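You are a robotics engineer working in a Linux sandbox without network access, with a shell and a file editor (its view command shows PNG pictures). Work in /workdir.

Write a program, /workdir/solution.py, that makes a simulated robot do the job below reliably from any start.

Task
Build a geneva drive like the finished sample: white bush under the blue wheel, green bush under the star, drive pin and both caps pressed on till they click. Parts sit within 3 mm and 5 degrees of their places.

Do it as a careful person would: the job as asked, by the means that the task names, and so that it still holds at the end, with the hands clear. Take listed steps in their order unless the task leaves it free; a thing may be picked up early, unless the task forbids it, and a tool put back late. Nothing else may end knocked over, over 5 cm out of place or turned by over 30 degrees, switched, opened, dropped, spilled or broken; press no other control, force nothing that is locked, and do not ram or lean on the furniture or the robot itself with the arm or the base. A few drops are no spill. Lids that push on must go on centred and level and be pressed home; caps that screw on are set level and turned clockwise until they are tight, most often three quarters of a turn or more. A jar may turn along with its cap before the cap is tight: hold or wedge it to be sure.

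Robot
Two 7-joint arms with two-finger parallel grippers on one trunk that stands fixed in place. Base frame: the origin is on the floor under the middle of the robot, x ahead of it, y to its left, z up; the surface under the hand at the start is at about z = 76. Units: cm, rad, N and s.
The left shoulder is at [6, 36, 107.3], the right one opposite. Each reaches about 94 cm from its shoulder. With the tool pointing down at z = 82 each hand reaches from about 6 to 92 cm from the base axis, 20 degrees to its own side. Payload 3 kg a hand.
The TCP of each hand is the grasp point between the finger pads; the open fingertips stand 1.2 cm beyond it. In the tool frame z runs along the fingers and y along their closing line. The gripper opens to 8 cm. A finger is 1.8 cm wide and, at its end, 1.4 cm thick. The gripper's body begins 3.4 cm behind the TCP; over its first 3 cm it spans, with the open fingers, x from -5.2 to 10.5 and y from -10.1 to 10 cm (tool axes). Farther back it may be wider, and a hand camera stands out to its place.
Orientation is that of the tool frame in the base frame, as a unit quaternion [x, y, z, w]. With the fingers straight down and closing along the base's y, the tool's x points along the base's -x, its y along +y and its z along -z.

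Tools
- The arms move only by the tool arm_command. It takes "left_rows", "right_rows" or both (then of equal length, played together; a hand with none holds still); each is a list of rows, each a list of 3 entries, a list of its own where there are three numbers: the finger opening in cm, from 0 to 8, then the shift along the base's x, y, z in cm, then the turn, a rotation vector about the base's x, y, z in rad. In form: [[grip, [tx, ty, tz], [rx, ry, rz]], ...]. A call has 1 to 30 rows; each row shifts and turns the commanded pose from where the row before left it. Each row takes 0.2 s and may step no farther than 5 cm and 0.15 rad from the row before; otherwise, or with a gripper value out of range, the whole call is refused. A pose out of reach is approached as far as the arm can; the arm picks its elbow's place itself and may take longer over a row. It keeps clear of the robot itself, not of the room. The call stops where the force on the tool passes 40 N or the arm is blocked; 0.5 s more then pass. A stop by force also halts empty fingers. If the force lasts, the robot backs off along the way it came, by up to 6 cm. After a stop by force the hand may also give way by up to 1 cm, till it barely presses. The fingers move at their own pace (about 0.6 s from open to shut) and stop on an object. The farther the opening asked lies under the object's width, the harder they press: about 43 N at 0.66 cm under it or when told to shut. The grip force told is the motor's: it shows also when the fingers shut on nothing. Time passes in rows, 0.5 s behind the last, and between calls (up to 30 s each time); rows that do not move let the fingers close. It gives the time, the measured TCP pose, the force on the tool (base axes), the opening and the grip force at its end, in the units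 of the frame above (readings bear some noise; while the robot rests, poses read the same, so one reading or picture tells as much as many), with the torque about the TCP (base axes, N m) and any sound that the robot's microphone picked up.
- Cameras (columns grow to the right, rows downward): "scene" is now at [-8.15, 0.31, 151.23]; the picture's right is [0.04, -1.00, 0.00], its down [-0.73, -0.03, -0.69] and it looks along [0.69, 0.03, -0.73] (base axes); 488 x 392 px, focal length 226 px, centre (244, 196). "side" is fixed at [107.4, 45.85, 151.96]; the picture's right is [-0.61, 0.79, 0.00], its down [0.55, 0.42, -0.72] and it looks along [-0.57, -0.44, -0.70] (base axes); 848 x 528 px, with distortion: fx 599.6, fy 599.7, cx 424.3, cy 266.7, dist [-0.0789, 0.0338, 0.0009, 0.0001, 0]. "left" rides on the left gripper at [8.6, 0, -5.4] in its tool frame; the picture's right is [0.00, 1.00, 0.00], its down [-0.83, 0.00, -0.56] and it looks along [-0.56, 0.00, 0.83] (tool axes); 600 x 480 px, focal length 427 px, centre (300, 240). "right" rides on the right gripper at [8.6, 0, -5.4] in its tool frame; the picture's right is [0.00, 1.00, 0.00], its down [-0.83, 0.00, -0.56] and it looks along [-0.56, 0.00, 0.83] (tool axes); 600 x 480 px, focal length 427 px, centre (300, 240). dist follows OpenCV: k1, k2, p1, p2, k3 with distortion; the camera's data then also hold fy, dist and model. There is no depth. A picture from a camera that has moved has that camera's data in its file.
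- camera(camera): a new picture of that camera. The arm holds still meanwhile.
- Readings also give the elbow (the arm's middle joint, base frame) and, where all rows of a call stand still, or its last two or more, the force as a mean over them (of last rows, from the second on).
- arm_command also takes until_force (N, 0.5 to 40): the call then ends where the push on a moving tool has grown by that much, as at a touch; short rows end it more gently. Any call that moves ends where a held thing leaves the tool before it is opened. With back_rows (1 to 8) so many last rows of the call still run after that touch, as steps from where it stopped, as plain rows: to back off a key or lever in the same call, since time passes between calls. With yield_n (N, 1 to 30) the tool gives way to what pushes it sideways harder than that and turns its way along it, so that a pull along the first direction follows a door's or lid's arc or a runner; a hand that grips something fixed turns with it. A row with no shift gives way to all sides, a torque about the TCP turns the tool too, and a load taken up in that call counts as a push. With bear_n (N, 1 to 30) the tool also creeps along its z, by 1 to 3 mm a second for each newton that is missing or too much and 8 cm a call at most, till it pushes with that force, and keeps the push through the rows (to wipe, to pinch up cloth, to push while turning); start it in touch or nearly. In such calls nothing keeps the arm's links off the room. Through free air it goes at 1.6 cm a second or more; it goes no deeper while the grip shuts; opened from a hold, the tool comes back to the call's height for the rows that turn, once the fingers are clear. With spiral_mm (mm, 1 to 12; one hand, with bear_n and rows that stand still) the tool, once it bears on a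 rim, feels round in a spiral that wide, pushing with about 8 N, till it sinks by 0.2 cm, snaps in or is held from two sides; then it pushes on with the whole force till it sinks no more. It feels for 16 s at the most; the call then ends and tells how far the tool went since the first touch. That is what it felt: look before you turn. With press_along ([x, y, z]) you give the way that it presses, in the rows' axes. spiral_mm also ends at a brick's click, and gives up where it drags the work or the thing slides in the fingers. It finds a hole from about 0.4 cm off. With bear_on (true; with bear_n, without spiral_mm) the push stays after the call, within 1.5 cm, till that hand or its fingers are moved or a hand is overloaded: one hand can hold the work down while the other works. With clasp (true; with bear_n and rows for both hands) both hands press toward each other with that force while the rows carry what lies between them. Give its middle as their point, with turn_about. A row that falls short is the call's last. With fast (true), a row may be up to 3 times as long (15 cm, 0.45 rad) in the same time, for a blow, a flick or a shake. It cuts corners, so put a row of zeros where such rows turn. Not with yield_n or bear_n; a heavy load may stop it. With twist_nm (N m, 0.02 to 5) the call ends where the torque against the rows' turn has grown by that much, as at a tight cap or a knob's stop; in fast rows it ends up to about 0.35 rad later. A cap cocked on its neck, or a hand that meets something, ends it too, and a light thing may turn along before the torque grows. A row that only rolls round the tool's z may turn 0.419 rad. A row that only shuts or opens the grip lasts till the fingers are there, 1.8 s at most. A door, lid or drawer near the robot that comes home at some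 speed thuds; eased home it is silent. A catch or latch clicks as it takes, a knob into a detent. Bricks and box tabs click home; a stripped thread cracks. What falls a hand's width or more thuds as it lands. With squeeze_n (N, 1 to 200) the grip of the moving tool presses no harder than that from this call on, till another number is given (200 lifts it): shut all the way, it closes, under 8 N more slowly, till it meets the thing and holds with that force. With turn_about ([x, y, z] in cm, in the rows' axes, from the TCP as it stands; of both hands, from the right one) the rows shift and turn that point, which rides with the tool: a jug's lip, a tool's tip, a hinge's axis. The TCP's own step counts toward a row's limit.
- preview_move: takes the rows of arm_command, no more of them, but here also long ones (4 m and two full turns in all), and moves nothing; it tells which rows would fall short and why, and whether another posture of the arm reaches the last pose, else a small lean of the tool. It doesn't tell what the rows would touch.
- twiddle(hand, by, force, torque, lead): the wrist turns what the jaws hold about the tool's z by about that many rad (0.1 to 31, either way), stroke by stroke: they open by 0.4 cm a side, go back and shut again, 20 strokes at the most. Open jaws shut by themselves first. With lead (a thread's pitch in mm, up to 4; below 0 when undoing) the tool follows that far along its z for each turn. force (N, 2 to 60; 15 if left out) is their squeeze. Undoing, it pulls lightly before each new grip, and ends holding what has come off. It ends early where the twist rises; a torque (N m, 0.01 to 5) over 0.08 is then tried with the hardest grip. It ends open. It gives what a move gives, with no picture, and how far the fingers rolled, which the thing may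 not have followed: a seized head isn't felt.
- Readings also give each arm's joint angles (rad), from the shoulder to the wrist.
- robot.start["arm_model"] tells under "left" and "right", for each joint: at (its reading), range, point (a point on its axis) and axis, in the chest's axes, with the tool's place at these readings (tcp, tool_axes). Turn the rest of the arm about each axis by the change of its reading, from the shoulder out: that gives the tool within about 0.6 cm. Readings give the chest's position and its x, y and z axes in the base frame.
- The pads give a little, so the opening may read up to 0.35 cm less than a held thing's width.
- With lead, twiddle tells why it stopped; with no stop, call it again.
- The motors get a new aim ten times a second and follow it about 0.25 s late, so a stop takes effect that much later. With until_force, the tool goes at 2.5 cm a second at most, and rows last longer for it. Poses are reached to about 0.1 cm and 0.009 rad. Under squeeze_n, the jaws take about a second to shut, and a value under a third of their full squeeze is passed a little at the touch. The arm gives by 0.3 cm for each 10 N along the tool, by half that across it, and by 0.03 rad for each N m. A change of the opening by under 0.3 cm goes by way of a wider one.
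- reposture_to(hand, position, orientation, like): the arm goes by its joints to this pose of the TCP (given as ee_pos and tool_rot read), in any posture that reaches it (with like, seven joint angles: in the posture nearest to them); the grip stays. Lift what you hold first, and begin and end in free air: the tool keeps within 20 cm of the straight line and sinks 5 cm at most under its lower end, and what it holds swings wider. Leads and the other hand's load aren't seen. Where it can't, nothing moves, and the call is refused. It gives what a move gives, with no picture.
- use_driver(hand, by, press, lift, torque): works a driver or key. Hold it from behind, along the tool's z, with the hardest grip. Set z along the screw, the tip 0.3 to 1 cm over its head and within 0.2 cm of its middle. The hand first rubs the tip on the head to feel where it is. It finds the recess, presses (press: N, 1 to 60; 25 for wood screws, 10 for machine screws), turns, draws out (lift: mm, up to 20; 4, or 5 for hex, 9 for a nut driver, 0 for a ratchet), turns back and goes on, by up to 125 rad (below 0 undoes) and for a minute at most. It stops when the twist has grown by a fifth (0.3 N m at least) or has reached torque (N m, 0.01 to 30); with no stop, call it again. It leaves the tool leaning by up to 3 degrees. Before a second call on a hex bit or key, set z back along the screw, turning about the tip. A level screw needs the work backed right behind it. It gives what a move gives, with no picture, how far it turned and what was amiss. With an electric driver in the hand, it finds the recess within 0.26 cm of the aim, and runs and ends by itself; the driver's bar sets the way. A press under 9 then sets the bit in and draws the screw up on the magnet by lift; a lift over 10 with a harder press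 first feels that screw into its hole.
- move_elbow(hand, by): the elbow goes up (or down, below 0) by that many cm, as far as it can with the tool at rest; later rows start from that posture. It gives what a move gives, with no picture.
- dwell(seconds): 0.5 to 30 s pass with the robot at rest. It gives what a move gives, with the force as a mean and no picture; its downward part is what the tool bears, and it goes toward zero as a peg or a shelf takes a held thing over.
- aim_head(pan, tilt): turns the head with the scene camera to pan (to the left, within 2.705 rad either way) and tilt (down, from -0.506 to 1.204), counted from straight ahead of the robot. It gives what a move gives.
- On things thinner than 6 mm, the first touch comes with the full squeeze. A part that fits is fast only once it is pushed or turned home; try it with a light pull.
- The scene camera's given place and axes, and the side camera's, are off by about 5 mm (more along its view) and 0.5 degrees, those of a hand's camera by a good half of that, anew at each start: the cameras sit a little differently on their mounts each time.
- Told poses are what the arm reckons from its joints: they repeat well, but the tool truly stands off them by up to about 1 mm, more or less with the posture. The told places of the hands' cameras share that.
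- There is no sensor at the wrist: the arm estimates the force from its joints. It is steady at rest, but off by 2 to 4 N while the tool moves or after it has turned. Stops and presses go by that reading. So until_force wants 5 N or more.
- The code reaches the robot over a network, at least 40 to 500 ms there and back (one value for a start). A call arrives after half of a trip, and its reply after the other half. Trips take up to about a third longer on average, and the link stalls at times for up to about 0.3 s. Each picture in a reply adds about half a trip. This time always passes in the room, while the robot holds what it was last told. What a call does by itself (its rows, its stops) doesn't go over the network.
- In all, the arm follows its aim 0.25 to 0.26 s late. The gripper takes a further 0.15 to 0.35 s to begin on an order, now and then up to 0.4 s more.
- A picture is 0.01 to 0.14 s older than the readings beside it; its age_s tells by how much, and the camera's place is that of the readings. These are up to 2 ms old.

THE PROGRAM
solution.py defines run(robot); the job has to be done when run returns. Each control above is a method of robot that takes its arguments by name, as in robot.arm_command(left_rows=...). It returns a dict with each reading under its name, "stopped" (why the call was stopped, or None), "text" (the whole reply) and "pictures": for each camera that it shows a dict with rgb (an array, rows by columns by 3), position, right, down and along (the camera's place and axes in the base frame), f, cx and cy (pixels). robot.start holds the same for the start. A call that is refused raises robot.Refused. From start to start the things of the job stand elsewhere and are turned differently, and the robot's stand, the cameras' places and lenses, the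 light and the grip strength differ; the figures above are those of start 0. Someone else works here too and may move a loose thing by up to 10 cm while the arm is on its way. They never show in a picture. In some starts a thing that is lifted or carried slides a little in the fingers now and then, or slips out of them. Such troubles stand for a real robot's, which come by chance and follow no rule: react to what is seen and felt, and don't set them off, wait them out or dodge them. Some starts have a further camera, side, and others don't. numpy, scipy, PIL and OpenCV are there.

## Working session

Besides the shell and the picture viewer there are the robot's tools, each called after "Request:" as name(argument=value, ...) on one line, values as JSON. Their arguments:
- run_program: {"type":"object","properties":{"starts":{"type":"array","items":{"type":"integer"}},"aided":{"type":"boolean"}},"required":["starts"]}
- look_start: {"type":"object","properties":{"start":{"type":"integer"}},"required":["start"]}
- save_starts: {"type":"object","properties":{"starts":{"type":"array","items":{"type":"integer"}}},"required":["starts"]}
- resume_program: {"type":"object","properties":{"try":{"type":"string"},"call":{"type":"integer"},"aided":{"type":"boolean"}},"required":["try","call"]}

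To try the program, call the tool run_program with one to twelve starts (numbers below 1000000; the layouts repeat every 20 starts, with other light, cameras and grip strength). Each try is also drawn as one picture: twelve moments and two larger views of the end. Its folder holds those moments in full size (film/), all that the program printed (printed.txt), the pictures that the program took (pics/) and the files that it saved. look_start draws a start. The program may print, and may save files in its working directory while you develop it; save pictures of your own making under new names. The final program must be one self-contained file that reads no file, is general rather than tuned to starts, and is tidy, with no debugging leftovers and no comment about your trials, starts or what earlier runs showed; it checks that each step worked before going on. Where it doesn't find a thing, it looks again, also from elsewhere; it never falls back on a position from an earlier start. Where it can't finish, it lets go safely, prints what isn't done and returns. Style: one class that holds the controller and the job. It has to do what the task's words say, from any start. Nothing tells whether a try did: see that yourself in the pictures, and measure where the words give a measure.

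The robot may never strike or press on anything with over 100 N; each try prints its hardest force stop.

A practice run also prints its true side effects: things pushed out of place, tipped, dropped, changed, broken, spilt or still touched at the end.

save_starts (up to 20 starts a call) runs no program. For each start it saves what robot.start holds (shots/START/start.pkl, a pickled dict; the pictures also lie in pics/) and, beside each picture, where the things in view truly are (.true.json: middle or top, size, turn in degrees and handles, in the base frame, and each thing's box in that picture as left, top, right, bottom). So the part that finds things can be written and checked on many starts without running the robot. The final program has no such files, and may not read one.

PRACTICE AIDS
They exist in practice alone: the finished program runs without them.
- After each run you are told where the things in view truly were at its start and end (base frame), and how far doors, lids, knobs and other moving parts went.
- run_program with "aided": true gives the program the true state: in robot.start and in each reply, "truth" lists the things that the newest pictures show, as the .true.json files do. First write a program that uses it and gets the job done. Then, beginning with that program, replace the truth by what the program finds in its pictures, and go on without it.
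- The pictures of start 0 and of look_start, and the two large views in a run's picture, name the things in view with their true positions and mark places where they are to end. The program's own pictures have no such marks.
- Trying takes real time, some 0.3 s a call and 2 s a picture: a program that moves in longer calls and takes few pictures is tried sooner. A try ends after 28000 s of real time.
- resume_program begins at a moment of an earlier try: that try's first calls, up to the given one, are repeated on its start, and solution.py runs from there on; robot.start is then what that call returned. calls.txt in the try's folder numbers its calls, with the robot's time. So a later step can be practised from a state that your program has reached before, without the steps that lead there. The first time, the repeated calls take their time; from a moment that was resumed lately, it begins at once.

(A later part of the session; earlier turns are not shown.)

```bash
cd /workdir/dev; cat p3_finding.py p4_planning.py
```

```text
# ----------------------------------------------------------------------------------- finding

RECOGNISED = 0.5
ANYHOW = (1, 1, 1, 0.3, 0.3, 0.3)


def best_of(marked):
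    return max(marked, key=lambda pair: pair[0])


def find_board(view, near, reach, built):
    """The pose of a board within reach of near, with both wheels on it or not; else None."""
    cell = 0.4
    steps = np.arange(-110, 111) * cell
    points = np.dstack([*np.meshgrid(steps, steps), np.zeros((len(steps),) * 2)]) + near
    pixels, seen = pixels_of(view, points), in_sight(view, points)
    field = edge_field(blurred(sample(view.tone, pixels), 0.8), 0.02)[0] * seen[..., None]
    orange, blue = (cv2.blur(sample(view.masks[colour], pixels).astype(np.float32), (31, 31))
                    for colour in ("orange", "blue"))
    allowed = (orange > 0.1) & (blue > 0.01) if built else orange < 0.1
    allowed &= norm(points - near, axis=2) < reach

    def best_at(yaw):
        stencil = np.zeros((81, 81, 2), np.float32)
        turn = frame(turn=UP * yaw)[:2, :2].T
        for layer in BOARD_TOP:
            column, row = np.round(layer.xy @ turn / cell + 40).astype(int).T
            x, y = (layer.outward @ turn).T
            stencil[row, column] = np.c_[x * x - y * y, 2 * x * y]
        merit = allowed * sum(cv2.filter2D(field[..., i], -1, stencil[..., i]) for i in (0, 1))
        return merit.max(), frame(points.reshape(-1, 3)[merit.argmax()], UP * yaw)

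    def label_brightness(pose):
        x, y = np.meshgrid(np.arange(-8, -6, 0.2), np.arange(-9, 9, 0.2))
        tone = sample(view.tone, pixels_of(view, placed(pose, np.dstack([x, y, 0 * x])))).mean(2)
        on_label = (LABEL(x, y) < 0).any(1)
        return (tone[on_label].mean(0) - tone[~on_label].mean(0)).max()

    def refined(pose):
        pose = refine([view], BOARD_TOP, pose, [1, 1, 0.1, 1e-4, 1e-4, 0.05], (4, 3, 2))
        edges = trace(view, BOARD_TOP, pose)
        return edge_mark(view, edges)[0] * edges.share if edges.share > 0.6 else 0, pose

    rough = best_of(best_at(yaw) for yaw in np.arange(120) * TURN / 120)[1]
    rough = max(rough, rough @ frame(turn=UP * TURN / 2), key=label_brightness)
    mark, pose = best_of(refined(rough @ frame((x, y, 0))) for x, y in product((0, -0.6, 0.6), repeat=2))
    return pose if mark > (0.5 if built else 0.6) and label_brightness(pose) > 0.1 else None


def patches(view, item):
    """The middles of the patches of the thing's colour and about its size, the largest first."""
    brush = cv2.getStructuringElement(cv2.MORPH_ELLIPSE, (int(0.2 * view.scale) * 2 + 1,) * 2)
    mask = cv2.morphologyEx(view.masks[item.colour], cv2.MORPH_OPEN, brush)
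    _, _, stats, middles = cv2.connectedComponentsWithStats(mask)
    sizes = stats[1:, cv2.CC_STAT_AREA] / (item.radius * view.scale) ** 2
    return [middles[1 + i] for i in np.argsort(-sizes)
            if 0.3 < sizes[i] < 14 and in_sight(view, eye_of(view) + 20 * ray_of(view, middles[1 + i]))]


def likeness(views, item, pose, others=()):
    """How well the edges and colours bear out that the thing has this pose (0 to 1)."""
    marks = []
    for view in views:
        edges = trace(view, item.shape, pose, others)
        inner = placed(pose, item.inner)
        inner = inner[in_sight(view, inner, others)]
        if edges.share > 0.3 and len(inner):
            coloured = sample(view.masks[item.colour], pixels_of(view, inner)[None]).mean()
            marks.append(edge_mark(view, edges)[0] * min(1, 0.4 + 2 * coloured))
    return sum(marks) / max(len(marks), min(len(views), 2))


def likeliest(views, item, poses, others=()):
    """The one of the poses whose edges the views show best."""
    def mark(pose):
        traces = [(view, trace(view, item.shape, pose, others)) for view in views]
        return sum(edge_mark(view, edges)[0] for view, edges in traces if len(edges.own) > 10)
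    return max(poses, key=mark)


def flipped(item, pose):
    return pose @ frame(UP * item.height, (TURN / 2, 0, 0))


def slid_to_fit(view, item, pose, reach):
    """The best edge mark within reach of the pose on its level, and the pose that has it."""
    edges = trace(view, item.shape, pose)
    if edges.share < 0.3:
        return 0.0, pose
    steps = np.arange(-reach, reach + 0.01, 0.1) * view.scale
    shifts = np.array(list(product(steps, steps)))
    marks = edge_mark(view, edges, shifts)
    middle = placed(pose, item.middle)
    found = point_at(view, pixels_of(view, middle) + shifts[marks.argmax()], middle[2])
    return marks.max(), shifted(pose, found - middle)


def spun_to_fit(view, item, pose, reach=0.1):
    """The best mark and pose among the turns of a wheel about its own axis."""
    return best_of(slid_to_fit(view, item, pose @ frame(turn=UP * spin), reach)
                   for spin in np.arange(0, item.symmetry, 0.06))


def find_standing(view, item, level, others=()):
    """The poses in which such a thing is seen to stand upright on this level."""
    spread = [0.5, 0.5, 0.01, 1e-4, 1e-4, 0.1 if item.symmetry else 1e-4]
    guesses = [frame(point_at(view, pixel, level + item.middle[2]) - item.middle)
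               for pixel in patches(view, item)[:12]]
    if item.pose is not None:
        guesses.insert(0, frame([*item.pose[:2, 3], level]))
    found = []
    for pose in guesses:
        if any(norm(pose[:2, 3] - known[:2, 3]) < 1.5 * item.radius for known in found):
            continue
        if item.symmetry:
            pose = best_of(slid_to_fit(view, item, pose @ frame(turn=UP * spin), 1.5)
                           for spin in np.arange(10) * item.symmetry / 10)[1]
            pose = spun_to_fit(view, item, refine([view], item.shape, pose, spread, (4, 2)))[1]
        else:
            pose = slid_to_fit(view, item, pose, 0.9)[1]
        pose = refine([view], item.shape, pose, spread, (3, 2, 2), others)
        if likeness([view], item, pose, others) > RECOGNISED:
            found.append(pose)
    return found


def crossing(views, points):
    """The point nearest to the lines of sight, one from each view to its point."""
    rays = [unit(point - eye_of(view)) for view, point in zip(views, points)]
    across = [1.001 * np.eye(3) - np.outer(ray, ray) for ray in rays]
    return np.linalg.solve(sum(across), sum(weight @ point for weight, point in zip(across, points)))


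def small_part_guesses(views, item, middle):
    """The likeliest poses near middle of a round part that may be any way up."""
    def slid(pose):
        marks, poses = zip(*(slid_to_fit(view, item, pose, 0.6) for view in views))
        centre = crossing(views, [placed(each, item.middle) for each in poses])
        return sum(marks), shifted(pose, centre - placed(pose, item.middle))

    def leading(poses, count):
        return [pose for _, pose in sorted(map(slid, poses), key=lambda pair: -pair[0])[:count]]

    turns = [tilt * np.array([np.cos(way), np.sin(way), 0]) for tilt in np.linspace(0, np.pi, 9)
             for way in np.linspace(0, TURN, max(1, round(16 * np.sin(tilt))), endpoint=False)]
    coarse = leading([frame(middle, turn) @ frame(-item.middle) for turn in turns], 4)
    return leading([pose @ turned(np.eye(4), (x, y, 0), item.middle)
                    for pose in coarse for x, y in product((-0.13, 0, 0.13), repeat=2)], 8)


def wheel_guesses(views, item, middle):
    """Poses near middle in which a wheel's plate covers its colour: the best of ever finer draws."""
    plate, random = item.shape[0], np.random.default_rng(0)
    probes = np.array([np.c_[plate.xy + out * plate.outward, np.zeros(len(plate.xy))][::3]
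                       for out in (-0.4, 0.5)])
    guesses = []
    for lean in (0.05, 0.25, 0.5):
        mean, spread = np.r_[middle, 0, 0, 0], np.diag(np.square([1.5, 1.5, 2, lean, lean, 0.5]))
        for blur in np.geomspace(1.0, 0.15, 14):
            draws = random.multivariate_normal(mean, spread, 400)
            turns = (Rotation.from_rotvec(draws[:, 3:] * [1, 1, 0])
                     * Rotation.from_rotvec(draws[:, 3:] * UP))
            points = np.einsum("dij,spj->sdpi", turns.as_matrix(), probes) + draws[:, None, :3]
            inside, outside = sum(np.array([sample(cloud, side) for side in pixels_of(view, points)])
                                  for view in views
                                  for cloud in [blurred(view.masks[item.colour], blur * view.scale)])
            best = np.argsort((outside - inside).sum(1))[:40]
            mean, spread = draws[best].mean(0), 0.8 * np.cov(draws[best].T) + 0.3 * spread
        pose = frame(draws[best[0], :3], turns[best[0]].as_rotvec()) @ frame(-item.middle)
        pose = refine(views, [plate], pose, ANYHOW, (8, 5, 3))
        spins = np.arange(0, item.symmetry, 0.08)
        guesses.append(likeliest(views, item, [pose @ frame(turn=UP * spin) for spin in spins]))
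    return guesses


def right_way_round(views, item, pose):
    """Of a bush's two like poses the more upright, and of a cap's the one that has its dark bore."""
    def bore_darkness(each):
        ring = np.array([frame(turn=UP * angle)[:3, 0] for angle in np.arange(12) * TURN / 12])
        rings = placed(each, [0.65 * ring, 0.2 * ring])
        return sum(np.subtract(*sample(view.tone, pixels_of(view, rings)).mean((1, 2))) - 0.05
                   for view in views if unit(eye_of(view) - each[:3, 3]) @ each[:3, 2] < -0.25)

    if item.shape is SHAFT_CAP:
        return max((pose, flipped(item, pose)), key=bore_darkness)
    return flipped(item, pose) if len(item.shape) == 1 and pose[2, 2] < 0 else pose


def settled(item, pose, levels):
    """The pose made exact where the thing all but stands or lies, or all but rests on a level."""
    off = wrapped(tilt_of(pose), TURN / 4)
    if abs(off) * item.radius < 0.1:
        pose = turned(pose, off * unit(np.cross(pose[:3, 2], UP)), placed(pose, item.middle))
    gap = min(levels - placed(pose, item.hull)[:, 2].min(), key=abs)
    return shifted(pose, UP * gap) if abs(gap) < 0.2 else pose


def find_fallen(views, item, table, others):
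    """The pose of a thing that may lie anyhow and on anything, from views round it; else None."""
    clouds = [blurred(view.masks[item.colour], 0.5 * min(item.radius, 2) * view.scale) for view in views]
    middles = []
    for view in views:
        for pixel in patches(view, item)[:6]:
            line = np.array([point_at(view, pixel, table + height) for height in np.arange(0.4, 8, 0.2)])
            agreement = sum(sample(cloud, pixels_of(each, line)[None])[0] * in_sight(each, line)
                            for cloud, each in zip(clouds, views))
            middles.append((agreement.max(), line[agreement > 0.97 * agreement.max() - 1e-6].mean(0)))

    tried = [placed(other.pose, other.middle) for other in others if other.shape is item.shape]
    found = [(RECOGNISED, None)]
    for agreement, middle in sorted(middles, key=lambda pair: -pair[0]):
        if agreement < 0.8 or any(norm(middle - old) < 1.2 * item.radius for old in tried):
            continue
        tried.append(middle)
        for pose in (wheel_guesses if item.symmetry else small_part_guesses)(views, item, middle):
            pose = refine(views, item.shape, pose, ANYHOW, (5, 3, 2, 2), others, item.middle)
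            found.append((likeness(views, item, pose, others), pose))
        if best_of(found)[0] > 0.7:
            break
    pose = best_of(found)[1]
    if pose is not None:
        pose = refine(views, item.shape, right_way_round(views, item, pose), ANYHOW, (2, 2), others, item.middle)
        return settled(item, pose, table + np.array([0, BOARD_THICKNESS + 0.05]))
    return None


# ---------------------------------------------------------------------------------- planning
# A solid is (pose, half sizes, radius, bottom, top): a rectangle, grown by radius and drawn up.

SIDE = {"left": 1, "right": -1}
DOWN = frame(turn=(0, np.pi, 0))
STRETCH = 70.6
IMPOSSIBLE = 100.0


def shoulder_of(hand):
    return np.array([6, 36 * SIDE[hand], 107.3])


def bearing(hand, point):
    x, y, _ = point - shoulder_of(hand)
    return np.arctan2(y, x)


def posture(hand, tool):
    """The wrist's place, its distance from the shoulder, and the angles of its last two joints."""
    along = tool[:3, 2]
    knuckle = tool[:3, 3] - 20.7 * along - shoulder_of(hand)
    outward = unit(knuckle - (knuckle @ along) * along)
    wrist = knuckle - 8.8 * outward
    stretch = norm(wrist)
    forearm = np.arccos(min(1, (39.3 ** 2 + stretch ** 2 - 32.7 ** 2) / (2 * 39.3 * stretch))) + 0.21
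    roll = SIDE[hand] * np.arctan2(np.cross(outward, tool[:3, 0]) @ along, -outward @ tool[:3, 0])
    return Record(wrist=shoulder_of(hand) + wrist, stretch=stretch, roll=wrapped(roll + TURN / 8),
                  bend=np.arctan2(wrist @ outward, wrist @ along) - forearm)


def block(*spans, spacing=1.0):
    """Points on the faces of a box."""
    steps = [np.linspace(low, high, int(np.ceil((high - low) / spacing)) + 1) for low, high in spans]
    points = np.array(list(product(*steps)))
    return points[((points == points.min(0)) | (points == points.max(0))).any(1)]


HAND_BODY = np.vstack([block((-2.1, 2.1), (-10.2, 10.2), (-6, -3.4)),
                       block((-3.1, 3.1), (-10.3, 10.3), (-11, -7), spacing=2),
                       block((-5.3, -2), (-1.9, 1.9), (-7.5, -3.4)),
                       block((6.6, 10.6), (-2.2, 2.2), (-7.5, -3.4)),
                       block((-4.5, 4.5), (-4.5, 4.5), (-26, -13), spacing=3)])
FINGER = np.vstack([block((-0.9, 0.9), (0, 1.4), (-0.7, 1.2), spacing=0.5),
                    block((-1.05, 1.05), (0.6, 2.6), (-3.4, -2))])


def hand_points(opening):
    finger = FINGER + [0, opening / 2, 0]
    return np.vstack([HAND_BODY, finger, finger * [1, -1, 1]])


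def solids_of(item):
    return [(item.pose, (0, 0), layer.radius, *layer.heights[[0, -1]]) for layer in item.shape]


def gaps_to(solids, points):
    """The least distance of the points from each solid."""
    gaps = []
    for pose, half, radius, bottom, top in solids:
        local = (points - pose[:3, 3]) @ pose[:3, :3]
        out = np.hypot(*np.maximum(abs(local[:, :2]) - half, 0).T) - radius
        gaps.append(np.maximum(out, np.maximum(local[:, 2] - top, bottom - local[:, 2])).min())
    return np.array(gaps)


def effort(hand, tool, opening, solids):
    """How awkward a tool pose is for the arm and how cramped; IMPOSSIBLE if it can't be taken."""
    arm, lean = posture(hand, tool), tilt_of(tool @ DOWN)
    if lean > 1.2 or not 28 < arm.stretch < STRETCH or abs(arm.roll) > 2.5 or not -0.35 < arm.bend < 2.8:
        return IMPOSSIBLE
    gaps = gaps_to(solids, np.vstack([placed(tool, hand_points(opening)), arm.wrist - 7.5 * UP]))
    if gaps.min() < 0.1:
        return IMPOSSIBLE
    return (3 * (np.maximum(0, 1 - gaps) ** 2).sum() + 2 * lean + 0.3 * max(0, arm.stretch - 67)
            + 0.1 * abs(arm.roll - 0.5) + 2 * max(0, 0.3 - arm.bend))


def deepest(part, grasp, poses, margin):
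    """The grasp pushed on till the fingertips are margin above what is under them at these poses."""
    beyond = 1.2
    for pose in poses:
        if tilt_of(pose) < 1.0:
            upward, room = UP, part.grip - part.ledge
        else:
            upward = pose[2, :3]
            room = ((grasp[:3, 3] - part.hull) @ upward).max()
        across, _, along = abs(upward @ grasp[:3, :3])
        beyond = min(beyond, (room - margin - 0.9 * across) / max(along, 0.01))
    return grasp @ frame(UP * (beyond - 1.2)) if beyond > -0.15 else None


def grasp_families(part, pose, by_ends):
    """The tool's poses on the part, each to be spun about the part's axis."""
    if by_ends:
        return [frame(UP * part.height / 2, (TURN / 4, 0, 0)) @ frame((aside, 0, 0), UP * roll)
                for aside in (0, 0.45, -0.45) for roll in (0, TURN / 2)]
    count = 4 if part.symmetry or tilt_of(pose) < 0.02 else 30
    return [frame(UP * part.grip, (0, 0.1 * lean, 0)) @ DOWN for lean in range(-count, count + 1)]


def transfers(part, pose, goal, drops, solids, margin=0.2, by_ends=False):
    """Ways to carry the part from pose to goal, or to a turn of goal that looks the same."""
    steps = np.arange(36) * TURN / 36
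    spins = [frame(turn=UP * (np.arctan2(pose[2, 1], pose[2, 0]) + step)) for step in steps]
    turns = np.arange(0, TURN - 0.01, part.symmetry) if part.symmetry else steps
    ends = [goal @ frame(turn=UP * turn) for turn in turns]
    rests = [pose, goal] if tilt_of(goal) < 0.1 else [pose]
    width = part.height if by_ends else part.width
    ways = []
    for family in grasp_families(part, pose, by_ends):
        grasps = [deepest(part, spin @ family, rests, margin) for spin in spins
                  if (pose @ spin @ family)[2, 2] < -0.35]
        for hand in SIDE:
            picks = sorted(((effort(hand, pose @ grasp, width + 1.2, solids), grasp)
                            for grasp in grasps if grasp is not None), key=lambda pair: pair[0])
            options = [
                Record(hand=hand, grasp=grasp, width=width, goal=end, drop=drop,
                       cost=cost + drop + effort(hand, shifted(end, UP * drop) @ grasp, width + 0.7, solids))
                for cost, grasp in (picks if part.symmetry else picks[:1]) if cost < IMPOSSIBLE
                for end, drop in product(ends, drops)]
            ways += easiest(options)[:1]
    return easiest(ways)


def easiest(ways):
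    return sorted((way for way in ways if way.cost < IMPOSSIBLE), key=lambda way: way.cost)


def resting(part, spot, turn):
    """The part's pose after this turn from upright, with its lowest point level with spot."""
    pose = frame(spot, turn) @ frame(-part.middle)
    return shifted(pose, UP * (spot[2] - placed(pose, part.hull)[:, 2].min()))


def sweep(hand, start, end):
    """Poses from start to end, turning the way round that the wrist allows."""
    def state(tool):
        pose = tool @ DOWN
        middle = bearing(hand, tool[:3, 3]) - SIDE[hand] * TURN / 8
        return np.r_[tool[:3, 3], turn_between(levelled(pose), pose), middle + wrapped(yaw_of(pose) - middle)]

    first, last = state(start), state(end)
    count = int(max(norm((last - first)[:3]) / 2.4, norm((last - first)[3:]) / 0.13)) + 2
    return [frame(now[:3], now[3:6]) @ frame(turn=UP * now[6]) @ DOWN
            for now in np.linspace(first, last, count)]


def viewpoint(hand, target, distance, yaw, pitch):
    """The tool pose from which the hand's camera sees target, drawn in to where the arm reaches."""
    tool = frame(target, UP * yaw) @ frame(turn=(0, pitch, 0)) @ DOWN
    tool = tool @ frame(distance * np.array([0.56, 0, -0.83]) - [8.6, 0, -5.4])
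    inward = -frame(turn=UP * bearing(hand, target))[:3, 0]
    for _ in range(60):
        if posture(hand, tool).stretch > STRETCH:
            tool = shifted(tool, 0.5 * inward)
    return tool
```

```bash
cd /workdir/dev; sed -n 1,300p p5_job.py
```

```text
# --------------------------------------------------------------------------------------- job

class GenevaDriveBuilder:
    """Moves the robot and does the job. One hand works at a time while the other is parked."""

    ATTEMPTS = 9
    TOUCH, PRESS = 11, 16

    def __init__(self, robot):
        self.robot, self.reading = robot, robot.start
        self.hand, self.opening, self.clicks = None, 8.0, 0
        self.load, self.hold, self.width = None, None, 0.0
        self.mounts, self.offsets = {}, {hand: np.zeros(3) for hand in SIDE}
        self.board, self.table = None, 76.0
        self.parts = parts_in_order()
        self.wheel, self.star, self.pin = (self.parts[i] for i in (1, 3, 4))
        self.pin_rest = thing("pin rest", PIN_REST, "slate")
        self.sample, self.sample_parts = None, []

    # Moving

    def read(self, name):
        return np.array(self.reading[f"{self.hand}_{name}"], float)

    def tool(self):
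        """The tool's pose, with the small offset that makes both arms agree on the board's place."""
        turn = Rotation.from_quat(self.read("tool_rot")).as_rotvec()
        return frame(self.read("ee_pos") + self.offsets[self.hand], turn)

    def rows_through(self, poses, step, swing=0.145):
        rows = []
        for here, there in zip([self.tool(), *poses], poses):
            shift, turn = there[:3, 3] - here[:3, 3], turn_between(here, there)
            count = int(max(norm(shift) / step, norm(turn) / swing)) + 1
            rows += [[float(self.opening), (shift / count).tolist(), (turn / count).tolist()]] * count
        return rows

    def move(self, *poses, step=3.0, rest=0, **options):
        """Takes the tool through the poses, then rests for some rows. False if it was stopped."""
        rows = self.rows_through(poses, step) + [[float(self.opening), [0, 0, 0], [0, 0, 0]]] * rest
        for first in range(0, len(rows), 30):
            self.reading = self.robot.arm_command(**{f"{self.hand}_rows": rows[first:first + 30]}, **options)
            self.clicks += any(word in str(self.reading.get("heard")) for word in ("snap", "click"))
            if self.reading["stopped"]:
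                return False
        return True

    def lower(self, goal, force, step=0.4):
        """Goes down to goal, or till the tool bears at one height twice: the force is an estimate."""
        stopped_at = np.inf
        for _ in range(5):
            if self.move(goal, step=step, until_force=force):
                return True
            if stopped_at - self.tool()[2, 3] < 0.1 or (self.load and not self.holds()):
                break
            stopped_at = self.tool()[2, 3]
        return False

    def set_fingers(self, opening):
        self.opening = opening
        self.move(rest=3)

    def raised(self, tool):
        """The tool pose lifted till hand and load pass over all that stands on the bench."""
        points = [placed(tool, hand_points(self.opening)), posture(self.hand, tool).wrist - 7.5 * UP]
        points = np.vstack(points + ([placed(tool @ self.hold, self.load.hull)] if self.load else []))
        behind = self.board is not None and placed(inv(self.board), points)[:, 0] > 18.5
        return shifted(tool, UP * max(0, (self.table + np.where(behind, 18, 8.8) - points[:, 2]).max()))

    def path(self, start, goal):
        return [self.raised(pose) for pose in sweep(self.hand, start, goal)]

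    def reaches(self, poses):
        """Whether the arm, from the posture that it has, can follow these poses."""
        rows = self.rows_through(poses[::-(len(poses) // 30 + 1)][::-1], np.inf, np.inf)
        return "short" not in self.robot.preview_move(**{f"{self.hand}_rows": rows})["text"]

    def reposture(self, goal):
        """Takes the arm by its joints to its plainest posture at goal, if it can go there."""
        plain = [-SIDE[self.hand] * float(bearing(self.hand, goal[:3, 3])), 0, 0, 2.1, 0, 1.0, -0.8]
        with suppress(self.robot.Refused):
            self.reading = self.robot.reposture_to(
                hand=self.hand, position=goal[:3, 3].tolist(),
                orientation=Rotation.from_matrix(goal[:3, :3]).as_quat().tolist(), like=plain)

    def travel(self, goal, rest=0):
        """Lifts the tool, takes it across and lowers it to goal. False if it didn't get there."""
        path = self.path(self.tool(), goal)
        if not self.reaches(path) and self.move(shifted(path[0], 8 * UP)):
            self.reposture(shifted(path[-1], 8 * UP))
            path = self.path(self.tool(), goal)
        return self.move(*path, goal, rest=rest) and self.is_at(goal)

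    def is_at(self, goal):
        return norm((self.tool() - goal)[:3, 3]) < 0.45 and norm(turn_between(self.tool(), goal)) < 0.05

    def raise_elbow(self):
        """Brings the elbow back up, as it drifts to one side in the course of many moves."""
        if abs(self.read("joint angles")[2]) > 0.6:
            with suppress(self.robot.Refused):
                self.reading = self.robot.move_elbow(hand=self.hand, by=20)

    def park(self):
        self.travel(frame((42, 46 * SIDE[self.hand], self.table + 27)) @ DOWN)

    def use(self, hand):
        if hand != self.hand:
            if self.hand:
                self.park()
            self.hand, self.opening = hand, 8.0

    # What is known of the bench

    def others(self, item):
        return [other for other in (*self.parts, self.pin_rest, *self.sample_parts)
                if other is not item and other.pose is not None]

    def boards(self):
        return [(board, BOARD_HALF, 0, -50, 0) for board in (self.board, self.sample) if board is not None]

    def obstacles(self, part):
        """Table, boards, shafts and things, and the room behind the board, which is kept out of."""
        solids = [(self.board, (200, 200), 0, -50, -BOARD_THICKNESS), *self.boards()]
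        solids += [(self.board @ frame((*shaft, 0)), (0, 0), 0.5, 0, SHAFT_HEIGHT)
                   for shaft in (WHEEL_SHAFT, STAR_SHAFT)]
        solids += [(self.board @ frame((behind + 50, 0, 0)), (50, 200), 0, -50, top)
                   for behind, top in ((12.3, 0), (16, 5.2), (24, 22))]
        return solids + [solid for other in self.others(part) for solid in solids_of(other)]

    def is_on_bench(self, point):
        x, y, _ = placed(inv(self.board), point)
        return -26 < x < 16 and abs(y) < 65

    def is_on_free_table(self, point):
        return self.is_on_bench(point) and gaps_to(self.boards(), point[None]).min() > 0

    # Looking

    def look(self):
        picture = self.robot.camera(camera=self.hand)["pictures"][self.hand]
        axes = np.transpose([picture[name] for name in ("right", "down", "along")])
        camera = frame(picture["position"], Rotation.from_matrix(axes).as_rotvec())
        if self.hand not in self.mounts:
            told = inv(self.tool()) @ camera
            self.mounts[self.hand] = Record(told=told, true=told.copy())
        mount = self.mounts[self.hand]
        tool = camera @ inv(mount.told)
        tool[:3, 3] = self.tool()[:3, 3]
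        return make_view(picture, tool, mount.true, float(self.read("gripper_width")), self.table)

    def look_from(self, target, distance, yaw, pitch):
        self.opening = 8.0
        self.travel(self.raised(viewpoint(self.hand, target, distance, yaw, pitch)), rest=3)
        view = self.look()
        self.raise_elbow()
        return view

    def look_down(self, target, distance=48):
        return self.look_from(np.array([*target[:2], self.table]), distance, 0, 0.35)

    def look_around(self, target, stations=((22, 1.3, 0), (22, -0.8, 0), (22, -2.9, 0))):
        return [self.look_from(target, distance, bearing(self.hand, target) + SIDE[self.hand] * yaw, pitch)
                for distance, yaw, pitch in stations]

    def note_standing(self, view, items):
        """Brings up to date the places of those things that the view shows standing on the table."""
        for item in items:
            others = self.others(item)
            twins = [other.pose[:3, 3] for other in others if other.shape is item.shape]
            poses = [pose for pose in find_standing(view, item, self.table)
                     if self.is_on_free_table(pose[:3, 3]) and all(norm(pose[:3, 3] - twin) > 1.2 for twin in twins)]
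            last = self.board if item.pose is None else item.pose
            if poses:
                pose = min(poses, key=lambda pose: norm((pose - last)[:2, 3]))
                if item.pose is None or norm((pose - last)[:2, 3]) < 12:
                    item.pose = pose

    def measure_board(self, board):
        """Calibrates the hand's camera on the board, and so places the board for this hand."""
        stations = ((34, 0, 0.15), (22, 1.5, 0), (21, 0, -0.3), (21, -1.5, 0), (22, -2.9, 0), (22, -2.9, 0.45))
        for _ in range(3):
            measured, misfit = calibrate(self.look_around(board[:3, 3], stations), board)
            if misfit < 0.6:
                if self.board is None:
                    self.board, self.table = measured, measured[2, 3] - BOARD_THICKNESS
                self.offsets[self.hand] = (self.board - measured)[:3, 3]
                return self.board
            del self.mounts[self.hand]
        raise RuntimeError("the board can't be measured")

    def survey(self):
        self.use("left")
        self.use("right")
        for target in ((66, 0), (60, 15), (60, -20), (75, 5), (45, 0)):
            board = find_board(self.look_down(target), (*target, self.table + BOARD_THICKNESS), 35, False)
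            if board is not None:
                break
        else:
            raise RuntimeError("the board isn't to be seen")
        views = []
        for hand, beside in (("right", -14), ("left", 24)):
            self.use(hand)
            board = self.measure_board(board)
            views.append(self.look_down(placed(board, (0, beside, 0))))
        self.sample = find_board(views[-1], placed(board, (0, 30, 0)), 35, True)
        if self.sample is None:
            self.sample = find_board(self.look_down(placed(board, (2, 38, 0))), placed(board, (0, 30, 0)), 35, True)
        if self.sample is not None:
            self.sample_parts = parts_in_order()
            for part in self.sample_parts:
                part.pose = self.sample @ part.seat
        for view in views:
            self.note_standing(view, [item for item in (*self.parts, self.pin_rest) if item.pose is None])
        for part in self.parts:
            if part.pose is None:
                self.search(part, placed(board, (0, 5, 0)))

    def spots_like(self, part, view):
        """Where on the bench the view shows something like the part, the likeliest first."""
        def mark(spot):
            if part.symmetry:
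                return -norm(spot - self.board[:3, 3])
            return likeness([view], part, small_part_guesses([view], part, spot)[0])

        twins = [pixels_of(view, placed(other.pose, other.middle))
                 for other in self.others(part) if other.shape is part.shape]
        spots = [point_at(view, pixel, self.table + 1.5) for pixel in patches(view, part)
                 if all(norm(pixel - twin) > part.radius * view.scale for twin in twins)]
        return sorted(filter(self.is_on_bench, spots), key=mark, reverse=True)

    def search(self, part, last_seen):
        """Looks for a part where it was last and then all over the bench, and finds how it lies."""
        part.pose, tried = None, []
        places = [(-10, 18, 0), (-10, -18, 0), (8, -20, 0), (8, 22, 0), (-12, 40, 0), (-5, -42, 0)]
        for lookout in (last_seen, *placed(self.board, places)):
            self.use(self.nearer_hand(lookout))
            spots = [spot for spot in self.spots_like(part, self.look_down(lookout, 42))
                     if sum(norm(spot - old) < 3 for old in tried) < 2]
            for spot in spots[:2]:
                tried.append(spot)
                self.use(self.nearer_hand(spot))
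                pose = find_fallen(self.look_around(spot), part, self.table, self.others(part))
                if pose is not None and self.is_on_bench(pose[:3, 3]):
                    part.pose = pose
                    return
        raise RuntimeError(f"the {part.name} isn't to be seen")

    def nearer_hand(self, point):
        return min(SIDE, key=lambda hand: norm(point - shoulder_of(hand)) - 8 * (hand == self.hand))

    def follow_board(self):
        """Finds the board again after it has slid, and carries what is fitted on it along."""
        old = self.board
        pose = find_board(self.look_down(old[:3, 3], 38), old[:3, 3], 15, self.star.fitted)
        pose = old if pose is None else shifted(pose, UP * (old - pose)[2, 3])
        views = self.look_around(pose[:3, 3])
        fitted = [Record(shape=part.shape, pose=pose @ inv(old) @ part.pose) for part in self.parts if part.fitted]
        slide = refine(views, BOARD_TOP, pose, [0.5, 0.5, 1e-3, 1e-5, 1e-5, 0.05], (8, 5, 3, 2), fitted) @ inv(old)
        self.board = slide @ old
        for part in self.parts:
            if part.fitted:
                part.pose = slide @ part.pose
        if self.wheel.fitted:
            self.measure_wheel(views)
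        return views

    def measure_wheel(self, views):
        """Measures how the wheel is turned on its shaft."""
        wheel, others = self.wheel, self.others(self.wheel)
        if self.load:
            others.append(Record(shape=self.load.shape, pose=self.tool() @ self.hold))
        turns = [wheel.pose @ frame(turn=UP * turn) for turn in np.arange(-1.2, 1.21, 0.03)]
        wheel.pose = refine(views, wheel.shape, likeliest(views, wheel, turns, others),
                            [0.1, 0.1, 0.01, 1e-4, 1e-4, 0.05], others=others)

    def seat_of(self, part):
        seat = self.board @ part.seat
        if part is self.pin:
            seat[:2, 3] = placed(self.wheel.pose, (CRANK, 0, 0))[:2]
        return seat

    def find_on_seat(self, part, views):
        """Measures a part on its shaft or in its hole. Gives how far aside it seems to stand."""
        seat, others = self.seat_of(part), self.others(part)
        spin = 0.05 if part.symmetry else 1e-4
        pose = likeliest(views, part, [shifted(seat, UP * up) for up in np.arange(0, part.entry, 0.1)], others)
        if part.symmetry:
            pose = likeliest(views, part, [pose @ frame(turn=UP * turn) for turn in np.arange(-0.48, 0.5, 0.04)], others)
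        part.pose = refine(views, part.shape, pose, [0.01, 0.01, 0.3, 1e-4, 1e-4, spin], others=others)
        if likeness(views, part, part.pose, others) < RECOGNISED:
            return np.inf
        free = refine(views, part.shape, part.pose, [0.2, 0.2, 0.05, 1e-4, 1e-4, spin], others=others)
        return norm((free - seat)[:2, 3])

    def check_seat(self, part, last_seen):
        """Finds out where a part is after it was let go over its seat."""
        view = self.look()
        if self.find_on_seat(part, [view]) > 0.15 or not self.is_seated(part):
```

```bash
cd /workdir/dev; sed -n 301,600p p5_job.py; cat harness.py; for x in x3 x4; do echo "## $x"; cat $x.py; done; cat short.sh; ls ../runs | tail -30
```

```text
            if self.find_on_seat(part, self.follow_board()) > 0.3:
                self.search(part, last_seen)

    def is_seated(self, part, height=0.25):
        offset = inv(self.seat_of(part)) @ part.pose
        facing = not part.symmetry or abs(wrapped(yaw_of(offset), part.symmetry)) < 0.45
        return norm(offset[:2, 3]) < 0.3 and -0.5 < offset[2, 3] < height and tilt_of(offset) < 0.15 and facing

    # Planning

    def in_reach(self, pose, way):
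        """Whether the arm can take a part at this pose and carry it this way."""
        self.use(way.hand)
        pick, place = pose @ way.grasp, shifted(way.goal, UP * way.drop) @ way.grasp
        there, on = (leg[::len(leg) // 12 + 1] + leg[-1:]
                     for leg in (self.path(self.tool(), pick), self.path(pick, place)))
        return self.reaches([*there, pick, *on, place])

    def first_in_reach(self, pose, ways):
        return next((way for way in ways[:12] if self.in_reach(pose, way)), None)

    def way_to_seat(self, part, pose):
        seat, solids = self.seat_of(part), self.obstacles(part)
        return (self.first_in_reach(pose, transfers(part, pose, seat, part.drops, solids))
                or self.first_in_reach(pose, transfers(part, pose, seat, part.drops, solids, margin=0.55)))

    def free_spot(self, part):
        """A place on the table in front of the board with room round it."""
        spots = list(product((-13, -15, -17), range(-24, 25, 2), [0.5 - BOARD_THICKNESS]))
        solids = self.obstacles(part)[1:]

        def merit(spot):
            return min(part.radius + 5, gaps_to(solids, spot[None]).min()) - 0.1 * abs(spot[1])
        return max(placed(self.board, spots), key=merit) - 0.5 * UP

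    def way_to_table(self, part):
        """A way to set the part down in the open: more upright if it can be, else handier."""
        spot, solids, tilt = self.free_spot(part), self.obstacles(part), tilt_of(part.pose)

        def goals(*tilts):
            return [resting(part, spot, np.array(axis) * each)
                    for each in tilts for axis in ((1, 0, 0), (-1, 0, 0), (0, 1, 0), (0, -1, 0))]

        def way_to(poses, by_ends=False):
            return self.first_in_reach(part.pose, easiest(
                way for goal in poses
                for way in transfers(part, part.pose, goal, (0, 0.4), solids, by_ends=by_ends)))

        if tilt < 1.0:
            return way_to([frame(spot)])
        if part is self.pin:
            handy = [goal for goal in goals(TURN / 4) if self.way_to_seat(part, goal)]
            return way_to(handy) or way_to(handy, by_ends=True)
        tipping = [1.95] if tilt > 2.2 else [0.45] if part.clicks else [0.45, np.pi - 0.45]
        return way_to(goals(*tipping)) or way_to(goals(TURN / 4)) or way_to(goals(TURN / 4), by_ends=True)

    # Handling

    def holds(self):
        return -0.4 < self.read("gripper_width") - self.width < 0.2

    def is_as_planned(self, part, way, view):
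        """Checks from close by that the part and its neighbours lie as the way takes them to."""
        planned = part.pose
        standing = [item for item in (*self.parts, self.pin_rest) if item.pose is None
                    or tilt_of(item.pose) < 0.1 and item.pose[2, 3] < self.table + 0.5]
        self.note_standing(view, standing)
        if all(item is not part for item in standing):
            part.pose = refine([view], part.shape, slid_to_fit(view, part, planned, 0.2)[1],
                               [0.3, 0.3, 0.01, 1e-3, 1e-3, 0.05], others=self.others(part), pivot=part.middle)
        if likeness([view], part, part.pose, self.others(part)) < RECOGNISED:
            self.search(part, planned[:3, 3])
            return False
        spin = yaw_of(inv(planned) @ part.pose)
        part.pose = part.pose @ frame(turn=UP * ((wrapped(spin, part.symmetry) if part.symmetry else 0) - spin))
        room = gaps_to(self.obstacles(part), placed(part.pose @ way.grasp, hand_points(self.opening))).min()
        return (room > 0.02 and norm((part.pose - planned)[:3, 3]) < 1
                and norm(turn_between(planned, part.pose)) < 0.15)

    def pick(self, part, way):
        """Grips the part and measures how it sits in the fingers. False if it isn't held."""
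        self.width, self.opening = way.width, way.width + 1.2
        if not (self.travel(self.raised(part.pose @ way.grasp), rest=3)
                and self.is_as_planned(part, way, self.look())
                and self.move(shifted(part.pose @ way.grasp, UP * 3.5), step=2, rest=3)
                and self.is_as_planned(part, way, self.look())):
            return False
        tool = part.pose @ way.grasp
        self.move(shifted(tool, UP * 2.8))
        self.lower(tool, self.TOUCH, 0.5)
        if self.is_at(tool):
            self.set_fingers(0)
        if not self.holds():
            self.let_go()
            self.search(part, part.pose[:3, 3])
            return False
        view = self.look()
        hold = inv(view.tool) @ part.pose
        grip = placed(hold, UP * part.grip)
        if way.width == part.width:
            hold = shifted(turned(hold, hold[1, 2] * np.cross((0, 1, 0), hold[:3, 2]), grip), (0, -grip[1], 0))
        part.pose = refine([view], part.shape, view.tool @ hold,
                           [0.1, 0.1, 0.002, 1e-4, 1e-4, 0.02 if part.symmetry else 1e-4], (6, 3, 2))
        self.load, self.hold = part, inv(view.tool) @ part.pose
        return True

    def let_go(self):
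        self.set_fingers(min(8, max(self.width + 0.7, self.opening)))
        self.load = None
        self.move(self.raised(shifted(self.tool(), UP * 6)), step=2, rest=3)
        self.raise_elbow()

    def set_down(self, part, way=None):
        """Sets the held part down at the way's goal, or where it came from, and finds it there."""
        pose = way.goal if way else part.pose
        if self.travel(shifted(pose, 2 * UP) @ inv(self.hold)):
            self.lower(pose @ inv(self.hold), self.TOUCH)
        last_seen = (self.tool() @ self.hold)[:3, 3]
        self.let_go()
        self.search(part, last_seen)

    def check_hold(self, part, view):
        """Measures anew how the part sits in the fingers. False if it isn't recognised there."""
        spin = 0.05 if part.symmetry else 1e-4
        pose = likeliest([view], part, [shifted(view.tool @ self.hold, UP * up) for up in np.arange(-1.32, 0.6, 0.06)])
        if part.symmetry:
            pose = likeliest([view], part, [pose @ frame(turn=UP * turn) for turn in np.arange(-0.3, 0.31, 0.03)])
        slid = refine([view], part.shape, pose, [0.002, 0.002, 0.3, 1e-4, 1e-4, spin])
        askew = refine([view], part.shape, slid_to_fit(view, part, slid, 0.8)[1], [0.3, 0.3, 0.3, 0.1, 0.1, spin],
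                       (12, 8, 5, 3, 2, 2), pivot=UP * part.grip)
        mark, pose = best_of([(likeness([view], part, slid) + 0.1, slid), (likeness([view], part, askew), askew)])
        if mark > 0.7 * RECOGNISED:
            self.hold = inv(view.tool) @ pose
        return mark > 0.7 * RECOGNISED

    def put_on(self, part, way):
        """Carries the held part over its seat, lowers or presses it home, lets go and looks."""
        seat, engaged = way.goal.copy(), False
        for _ in range(2):
            seat[:3, 3] = self.seat_of(part)[:3, 3]
            if self.travel(shifted(seat, UP * (part.entry + 1.3)) @ inv(self.hold), rest=3) and self.holds():
                view = self.look()
                if self.check_hold(part, view):
                    if part is self.pin and tilt_of(view.tool @ DOWN) < 0.35:
                        self.measure_wheel([view])
                        seat[:3, 3] = self.seat_of(part)[:3, 3]
                    engaged = self.insert(part, seat, way.drop)
            if engaged or not self.holds():
                break
        else:
            self.set_down(part)
            self.follow_board()
            return
        if part is self.pin and part.clicked:
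            self.turn_crank()
        last_seen = (self.tool() @ self.hold)[:3, 3]
        self.let_go()
        if engaged:
            self.check_seat(part, last_seen)
        else:
            self.search(part, last_seen)
            self.follow_board()

    def insert(self, part, seat, drop):
        """Lowers the part onto its seat, feeling for the bore if it catches. True once it is on."""
        tool, clicks = seat @ inv(self.hold), self.clicks
        depth, force, step = (-1.5, self.PRESS, 0.25) if part.clicks else (drop, self.TOUCH, 0.4)

        def short():
            return (self.tool() - tool)[2, 3]

        def is_on():
            return self.clicks > clicks or short() < part.entry - 0.45

        for above in (0.8, 0.35):
            self.lower(shifted(tool, UP * (part.entry + above)), self.TOUCH, 0.7)
        if not self.move(shifted(tool, UP * depth), step=step, until_force=force) and self.clicks == clicks:
            self.lower(shifted(tool, UP * depth), force + 3, step)
        if not is_on() and self.holds():
            self.move(rest=30, spiral_mm=4, bear_n=force, press_along=[0, 0, -1])
        part.clicked = part.clicks and self.clicks > clicks
        if part.clicks and not part.clicked and self.holds() and self.check_hold(part, self.look()):
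            tool = seat @ inv(self.hold)
        return is_on()

    def crank_error(self, pin):
        """How far the wheel has to turn for the pin to come from this pose to its place."""
        x, y, _ = placed(inv(self.board @ self.wheel.seat), pin[:3, 3])
        return -np.arctan2(y, x)

    def turn_crank(self):
        """Turns the wheel to its place by the pin, which stands in it and is held."""
        for _ in range(3):
            pin = self.tool() @ self.hold
            angle, arm = self.crank_error(pin), (pin - self.board @ self.wheel.seat)[:3, 3]
            if abs(angle) > 0.03:
                steps = np.linspace(0, angle, int(abs(angle) / 0.12) + 2)[1:]
                self.move(*(shifted(self.tool(), placed(frame(turn=UP * step), arm) - arm) for step in steps),
                          until_force=self.PRESS)
        self.note_crank(self.tool() @ self.hold)

    def note_crank(self, pin):
        self.wheel.pose = self.board @ self.wheel.seat @ frame(turn=-UP * self.crank_error(pin))

    def push_home(self, part, way):
        """Presses on the top of a pin or cap that is on but hasn't clicked, with shut fingers."""
        tool, clicks = way.goal @ way.grasp, self.clicks
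        tool[:3, 3] = placed(self.seat_of(part), UP * part.height) - 1.2 * tool[:3, 2]
        self.opening = 0.0
        self.travel(shifted(tool, UP * (part.entry + 1)), rest=3)
        self.lower(shifted(tool, -1.5 * UP), 1.6 * self.PRESS, 0.25)
        part.clicked = self.clicks > clicks or (self.tool() - tool)[2, 3] < 0.1
        self.move(shifted(self.tool(), UP * 5))
        self.set_fingers(8.0)
        self.check_seat(part, part.pose[:3, 3])

    # The job

    def fit(self, part):
        for _ in range(self.ATTEMPTS):
            if self.is_seated(part) and part.clicked == part.clicks:
                part.fitted = True
                return
            direct = part is self.pin or tilt_of(part.pose) < 1.0
            to_seat = self.way_to_seat(part, part.pose) if direct else None
            way = to_seat or self.way_to_table(part)
            if way is None:
                raise RuntimeError(f"the {part.name} lies where no hand can take it")
            if to_seat and part.clicks and self.is_seated(part, part.entry + 0.1):
                self.push_home(part, way)
            elif self.pick(part, way):
                (self.put_on if to_seat else self.set_down)(part, way)
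        raise RuntimeError(f"the {part.name} doesn't go on")

    def inspect(self):
        """Checks the whole drive from three sides, and turns the wheel by its pin if it is off."""
        for _ in range(4):
            views = self.follow_board()
            pose = likeliest(views, self.pin, [turned(self.pin.pose, UP * turn, self.wheel.pose[:3, 3])
                                               for turn in np.arange(-1.2, 1.2, 0.03)], self.others(self.pin))
            self.pin.pose = refine(views, DRIVE_PIN, pose, [0.3, 0.3, 0.1, 1e-4, 1e-4, 1e-4],
                                   others=self.others(self.pin))
            self.note_crank(self.pin.pose)
            amiss = [part for part in (self.wheel, *self.parts[3:])
                     if self.find_on_seat(part, views) > 0.3 or not self.is_seated(part)]
            for part in amiss:
                part.fitted = False
                self.search(part, part.pose[:3, 3])
                self.fit(part)
            if not amiss and abs(self.crank_error(self.pin.pose)) < 0.045:
                return
            way = None if amiss else self.way_to_seat(self.pin, self.pin.pose)
            if way and self.pick(self.pin, way):
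                self.turn_crank()
                self.let_go()
        raise RuntimeError("the drive doesn't stand as the sample does")

    def run(self):
        try:
            self.survey()
            for part in self.parts:
                self.fit(part)
            self.inspect()
        except (RuntimeError, self.robot.Refused) as trouble:
            left = ", ".join(part.name for part in self.parts if not part.fitted) or "the last check"
            print(f"Stopped: {trouble}. Not done: {left}.")
            if self.load:
                self.travel(shifted(self.load.pose, 2 * UP) @ inv(self.hold))
                self.lower(self.load.pose @ inv(self.hold), self.TOUCH)
                self.let_go()
        self.opening = 8.0
        self.park()


def run(robot):
    GenevaDriveBuilder(robot).run()


# ================= dev harness =================
import pickle, time, traceback, functools
np.set_printoptions(precision=2, suppress=True, linewidth=200)
LOG = open('log.txt', 'w'); JL = open('joints.txt', 'w')
TN = {'white bush':'short bush','blue wheel':'drive wheel','green bush':'long bush','star':'star wheel','drive pin':'drive pin',"wheel's cap":'shaft cap',"star's cap":'shaft cap','pin rest':'pin rest'}
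def log(*a): print(*a, file=LOG, flush=True)
def ps(p): return 'None' if p is None else '%s t%.0f y%.1f' % (p[:3,3], np.degrees(tilt_of(p)), np.degrees(yaw_of(p)))
_lk = likeness; LAST = []
def likeness(*a, **k):
    r = _lk(*a, **k); LAST.append(round(float(r), 2)); return r
_cal = calibrate
def calibrate(v, b):
    r = _cal(v, b); log('cal', ps(r[0]), round(r[1], 2), v[0].mount[:3, 3]); return r
class Spy:
    def __init__(s, robot): s.r = robot; s.start = robot.start; s.Refused = robot.Refused; s.truth = robot.start.get('truth'); s.n = 0
    def __getattr__(s, name):
        def call(**k):
            s.n += 1; r = getattr(s.r, name)(**k)
            if name == 'camera': s.truth = r.get('truth'); s.pic = r['pictures'][k['camera']]
            elif name == 'arm_command':
                h = 'left' if 'left_rows' in k else 'right'; o = {a: b for a, b in k.items() if 'rows' not in a}
                if r['stopped'] or r.get('heard') or 'bear_n' in o or (o and VERBOSE):
                    log('    #%d' % s.n, r['t'], o, r[h + '_ee_pos'], 'F', r[h + '_ft_force'], 'w', r[h + '_gripper_width'], r.get('heard') or '', (r['stopped'] or '')[11:75])
                if 'spiral_mm' in o: log('     ', [l for l in r['text'].split('\n') if not l.startswith(('left', 'right', 'chest', 'head', 't:', 'truth'))][:2])
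            elif name == 'preview_move': 'short' in r['text'] and log('    preview #%d' % s.n, r['text'][:5], r['text'][r['text'].find('('):][:150].replace(' (1 is at the shoulder)', ''))
            if name == 'reposture_to': log('    REPOSTURE #%d' % s.n, k['hand'], np.array(k['position']), r[k['hand'] + '_joint angles'], r['stopped'])
            if name == 'move_elbow': print('elbow', r['stopped'], file=JL)
            if name in ('arm_command', 'reposture_to', 'move_elbow'): print(s.n, *[np.array(r[h + n]) for h in ('left', 'right') for n in ('_ee_pos', '_joint angles')], file=JL, flush=True)
            return r
        return call
VERBOSE = False
class Dev(GenevaDriveBuilder):
    def look(s):
        v = super().look(); d = dict(s.robot.pic); import sys
        d.update(rgb=cv2.imencode('.png', d['rgb'])[1], truth=s.robot.truth, hand=s.hand, tool=v.tool, mount=v.mount.copy(), opening=v.opening, table=s.table,
                 board=s.board, hold=s.hold, poses=[p.pose for p in s.parts])
        f = sys._getframe(1)
        while f.f_code.co_name.startswith(('look', '<', 'wrap')): f = f.f_back
        pickle.dump(d, open('shot_%03d_%s.pkl' % (s.robot.n, f.f_code.co_name), 'wb'))
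        return v
    def err(s, part, pose):
        T = [x for x in s.robot.truth or [] if x['name'] == TN[part.name]]
        if pose is None or not T: return ps(pose) + (' TRUE %s' % [(x['centre'], x['tilt']) for x in T] if T else '')
        c = placed(pose, UP * (part.height / 2)); x = min(T, key=lambda x: norm(c - x['centre']))
        return ps(pose) + ' err %s tt%s' % (c - x['centre'], x['tilt']) + (' yerr %.1f' % np.degrees(wrapped(yaw_of(pose) - np.radians(x['yaw'] + (30 if part.symmetry < 2 else 0)), part.symmetry)) if part.symmetry else '')
def spy(name, after):
    base = getattr(GenevaDriveBuilder, name, None)
    def wrap(s, *a, **k):
        r = base(s, *a, **k); log(' #%d t%.0f %s' % (s.robot.n, s.reading['t'], s.hand[0]), name, r if isinstance(r, (bool, np.bool_)) else round(r, 2) if isinstance(r, float) else '', after(s, r, *a), 'L', LAST[-2:]); LAST.clear(); return r
    if base: setattr(Dev, name, wrap)
spy('survey', lambda s, r: 'sample ' + ps(s.sample) + ''.join('\n   ' + p.name + ' ' + ps(p.pose) for p in (*s.parts, s.pin_rest)))
spy('pick', lambda s, r, p, w: s.err(p, s.tool() @ s.hold if r else p.pose) + (' hold %s w %.2f f %.0f' % (placed(s.hold, UP * p.grip), s.read('gripper_width'), s.read('gripper_force')) if r else ''))
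spy('check_hold', lambda s, r, p, *a: s.err(p, s.tool() @ s.hold) + ' hold %s' % placed(s.hold, UP * p.grip))
spy('insert', lambda s, r, p, seat, *a: 'off %s' % ((s.tool() @ s.hold - seat)[:3, 3]))
spy('measure_wheel', lambda s, r, *a: s.err(s.parts[1], s.parts[1].pose))
spy('find_on_seat', lambda s, r, p, *a: s.err(p, p.pose) + ' off %s' % ((p.pose - s.seat_of(p))[:3, 3]))
for _n in ('search', 'set_down', 'push_home'): spy(_n, lambda s, r, p, *a: s.err(p, p.pose))
for _n in ('way_to_seat', 'way_to_table'): spy(_n, lambda s, w, p, *a: p.name + ' cpu%.0f ' % time.process_time() + ('NONE' if w is None else '%s %.1f leans %.2f %.2f goal t%.0f drop %s w%.1f' % (w.hand[0], w.cost, tilt_of((a[0] if a else p.pose) @ w.grasp @ DOWN), tilt_of(w.goal @ w.grasp @ DOWN), np.degrees(tilt_of(w.goal)), w.drop, w.width)))
spy('turn_crank', lambda s, r, *a: ps(s.wheel.pose))
spy('follow_board', lambda s, r: ps(s.board))
spy('inspect', lambda s, r: s.err(s.wheel, s.wheel.pose))
def run(robot):
    try: Dev(Spy(robot)).run(); log('cpu', time.process_time())
    except Exception: log(traceback.format_exc()); print(traceback.format_exc()[-600:])
## x3

# ---- simulated slips
import os
PROB = 0.6; SALT = 0; ONLY = None
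_put = Dev.put_on; _mv = Dev.move
def _put_on(s, part, way):
    if not hasattr(s, 'rng'): s.rng = np.random.default_rng(int(s.robot.start['pictures']['left']['rgb'].sum()) + SALT); s.dropped = set()
    s.armed = part.name not in s.dropped and s.rng.random() < PROB and (ONLY is None or part.name in ONLY); s.dropped.add(part.name)
    return _put(s, part, way)
def _move(s, *poses, **k):
    if not getattr(s, 'armed', False): return _mv(s, *poses, **k)
    s.armed = False
    rows = s.rows_through(poses, 3.0); n = int(s.rng.integers(1, max(2, len(rows) - 1)))
    rows = rows[:n] + [[s.width + 1.5, r[1], r[2]] for r in (rows + [[0, [0, 0, 0], [0, 0, 0]]] * 5)[n:n + 5]]
    for i in range(0, len(rows), 30): s.reading = s.robot.arm_command(**{s.hand + '_rows': rows[i:i + 30]})
    log('DROP', s.load.name, '#%d' % s.robot.n, s.read('ee_pos')); _mv(s, rest=6)
    return False
Dev.put_on = _put_on; Dev.move = _move
## x4

# ---- tumble test: small parts are laid down at random before they may be fitted
TIMES = {'white bush': 2, 'green bush': 1, 'drive pin': 1, "wheel's cap": 1, "star's cap": 1}; SALT = 0
_put4 = Dev.put_on
def _tumble(s, part, way):
    if not hasattr(s, 'rng4'): s.rng4 = np.random.default_rng(int(s.robot.start['pictures']['left']['rgb'].sum()) + SALT)
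    if TIMES.get(part.name, 0) <= 0: return _put4(s, part, way)
    TIMES[part.name] -= 1; solids = s.obstacles(part); R = s.rng4
    for _ in range(20000):
        xy = R.uniform((-19, -20), (9, 22)); on = (abs(xy) < BOARD_HALF).all(); a = R.uniform(0, TURN)
        goal = shifted(resting(part, placed(s.board, (*xy, 0 if on else -2)), (0.5 if part is s.pin else 1.35) * np.array([np.cos(a), np.sin(a), 0])), UP * R.uniform(0.1, 5)) @ frame(turn=UP * R.uniform(0, TURN))
        tool = goal @ inv(s.hold); arm = posture(s.hand, tool)
        if 30 < arm.stretch < 69 and abs(arm.roll) < 2.5 and arm.bend > 0.3 and gaps_to(solids, np.vstack([placed(tool, hand_points(3)), arm.wrist - 7.5 * UP, placed(goal, part.hull)])).min() > 0.1 and s.reaches(s.path(s.tool(), tool) + [tool]): break
    s.travel(tool); log('DROP', part.name, '#%d' % s.robot.n, ps(goal)); s.let_go(); s.search(part, goal[:3, 3])
Dev.put_on = _tumble
#!/bin/bash
# condensed log: from a DROP/trouble to the next good seat
grep -v -E "^cal|^   [a-z]|turn_crank|inspect|set_down|insert True|check_hold True" $1/log.txt | sed -e 's/  */ /g; s/row [0-9]* ([a-z]* hand): the force on the tool changed.*//; s/{.until_force.: \([0-9.]*\)}/uf\1/' | awk '/DROP|search|False|push_home|Trace|left the tool|REPOS|spiral/{p=1} p{ if ($1=="preview") {n++; if(n>1) next} else n=0; print} /find_on_seat 0/{p=0}' | cut -c1-${2:-140}
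002_start0
003_start2
004_start0
004_start1
004_start11
004_start17
004_start3
004_start9
005_start4
005_start5
006_start5
007_start17
007_start4
007_start6
007_start7
007_start8
007_start9
008_start10
008_start12
008_start13
008_start14
008_start15
008_start16
009_start10
009_start15
009_start18
009_start19
010_start22
010_start27
```

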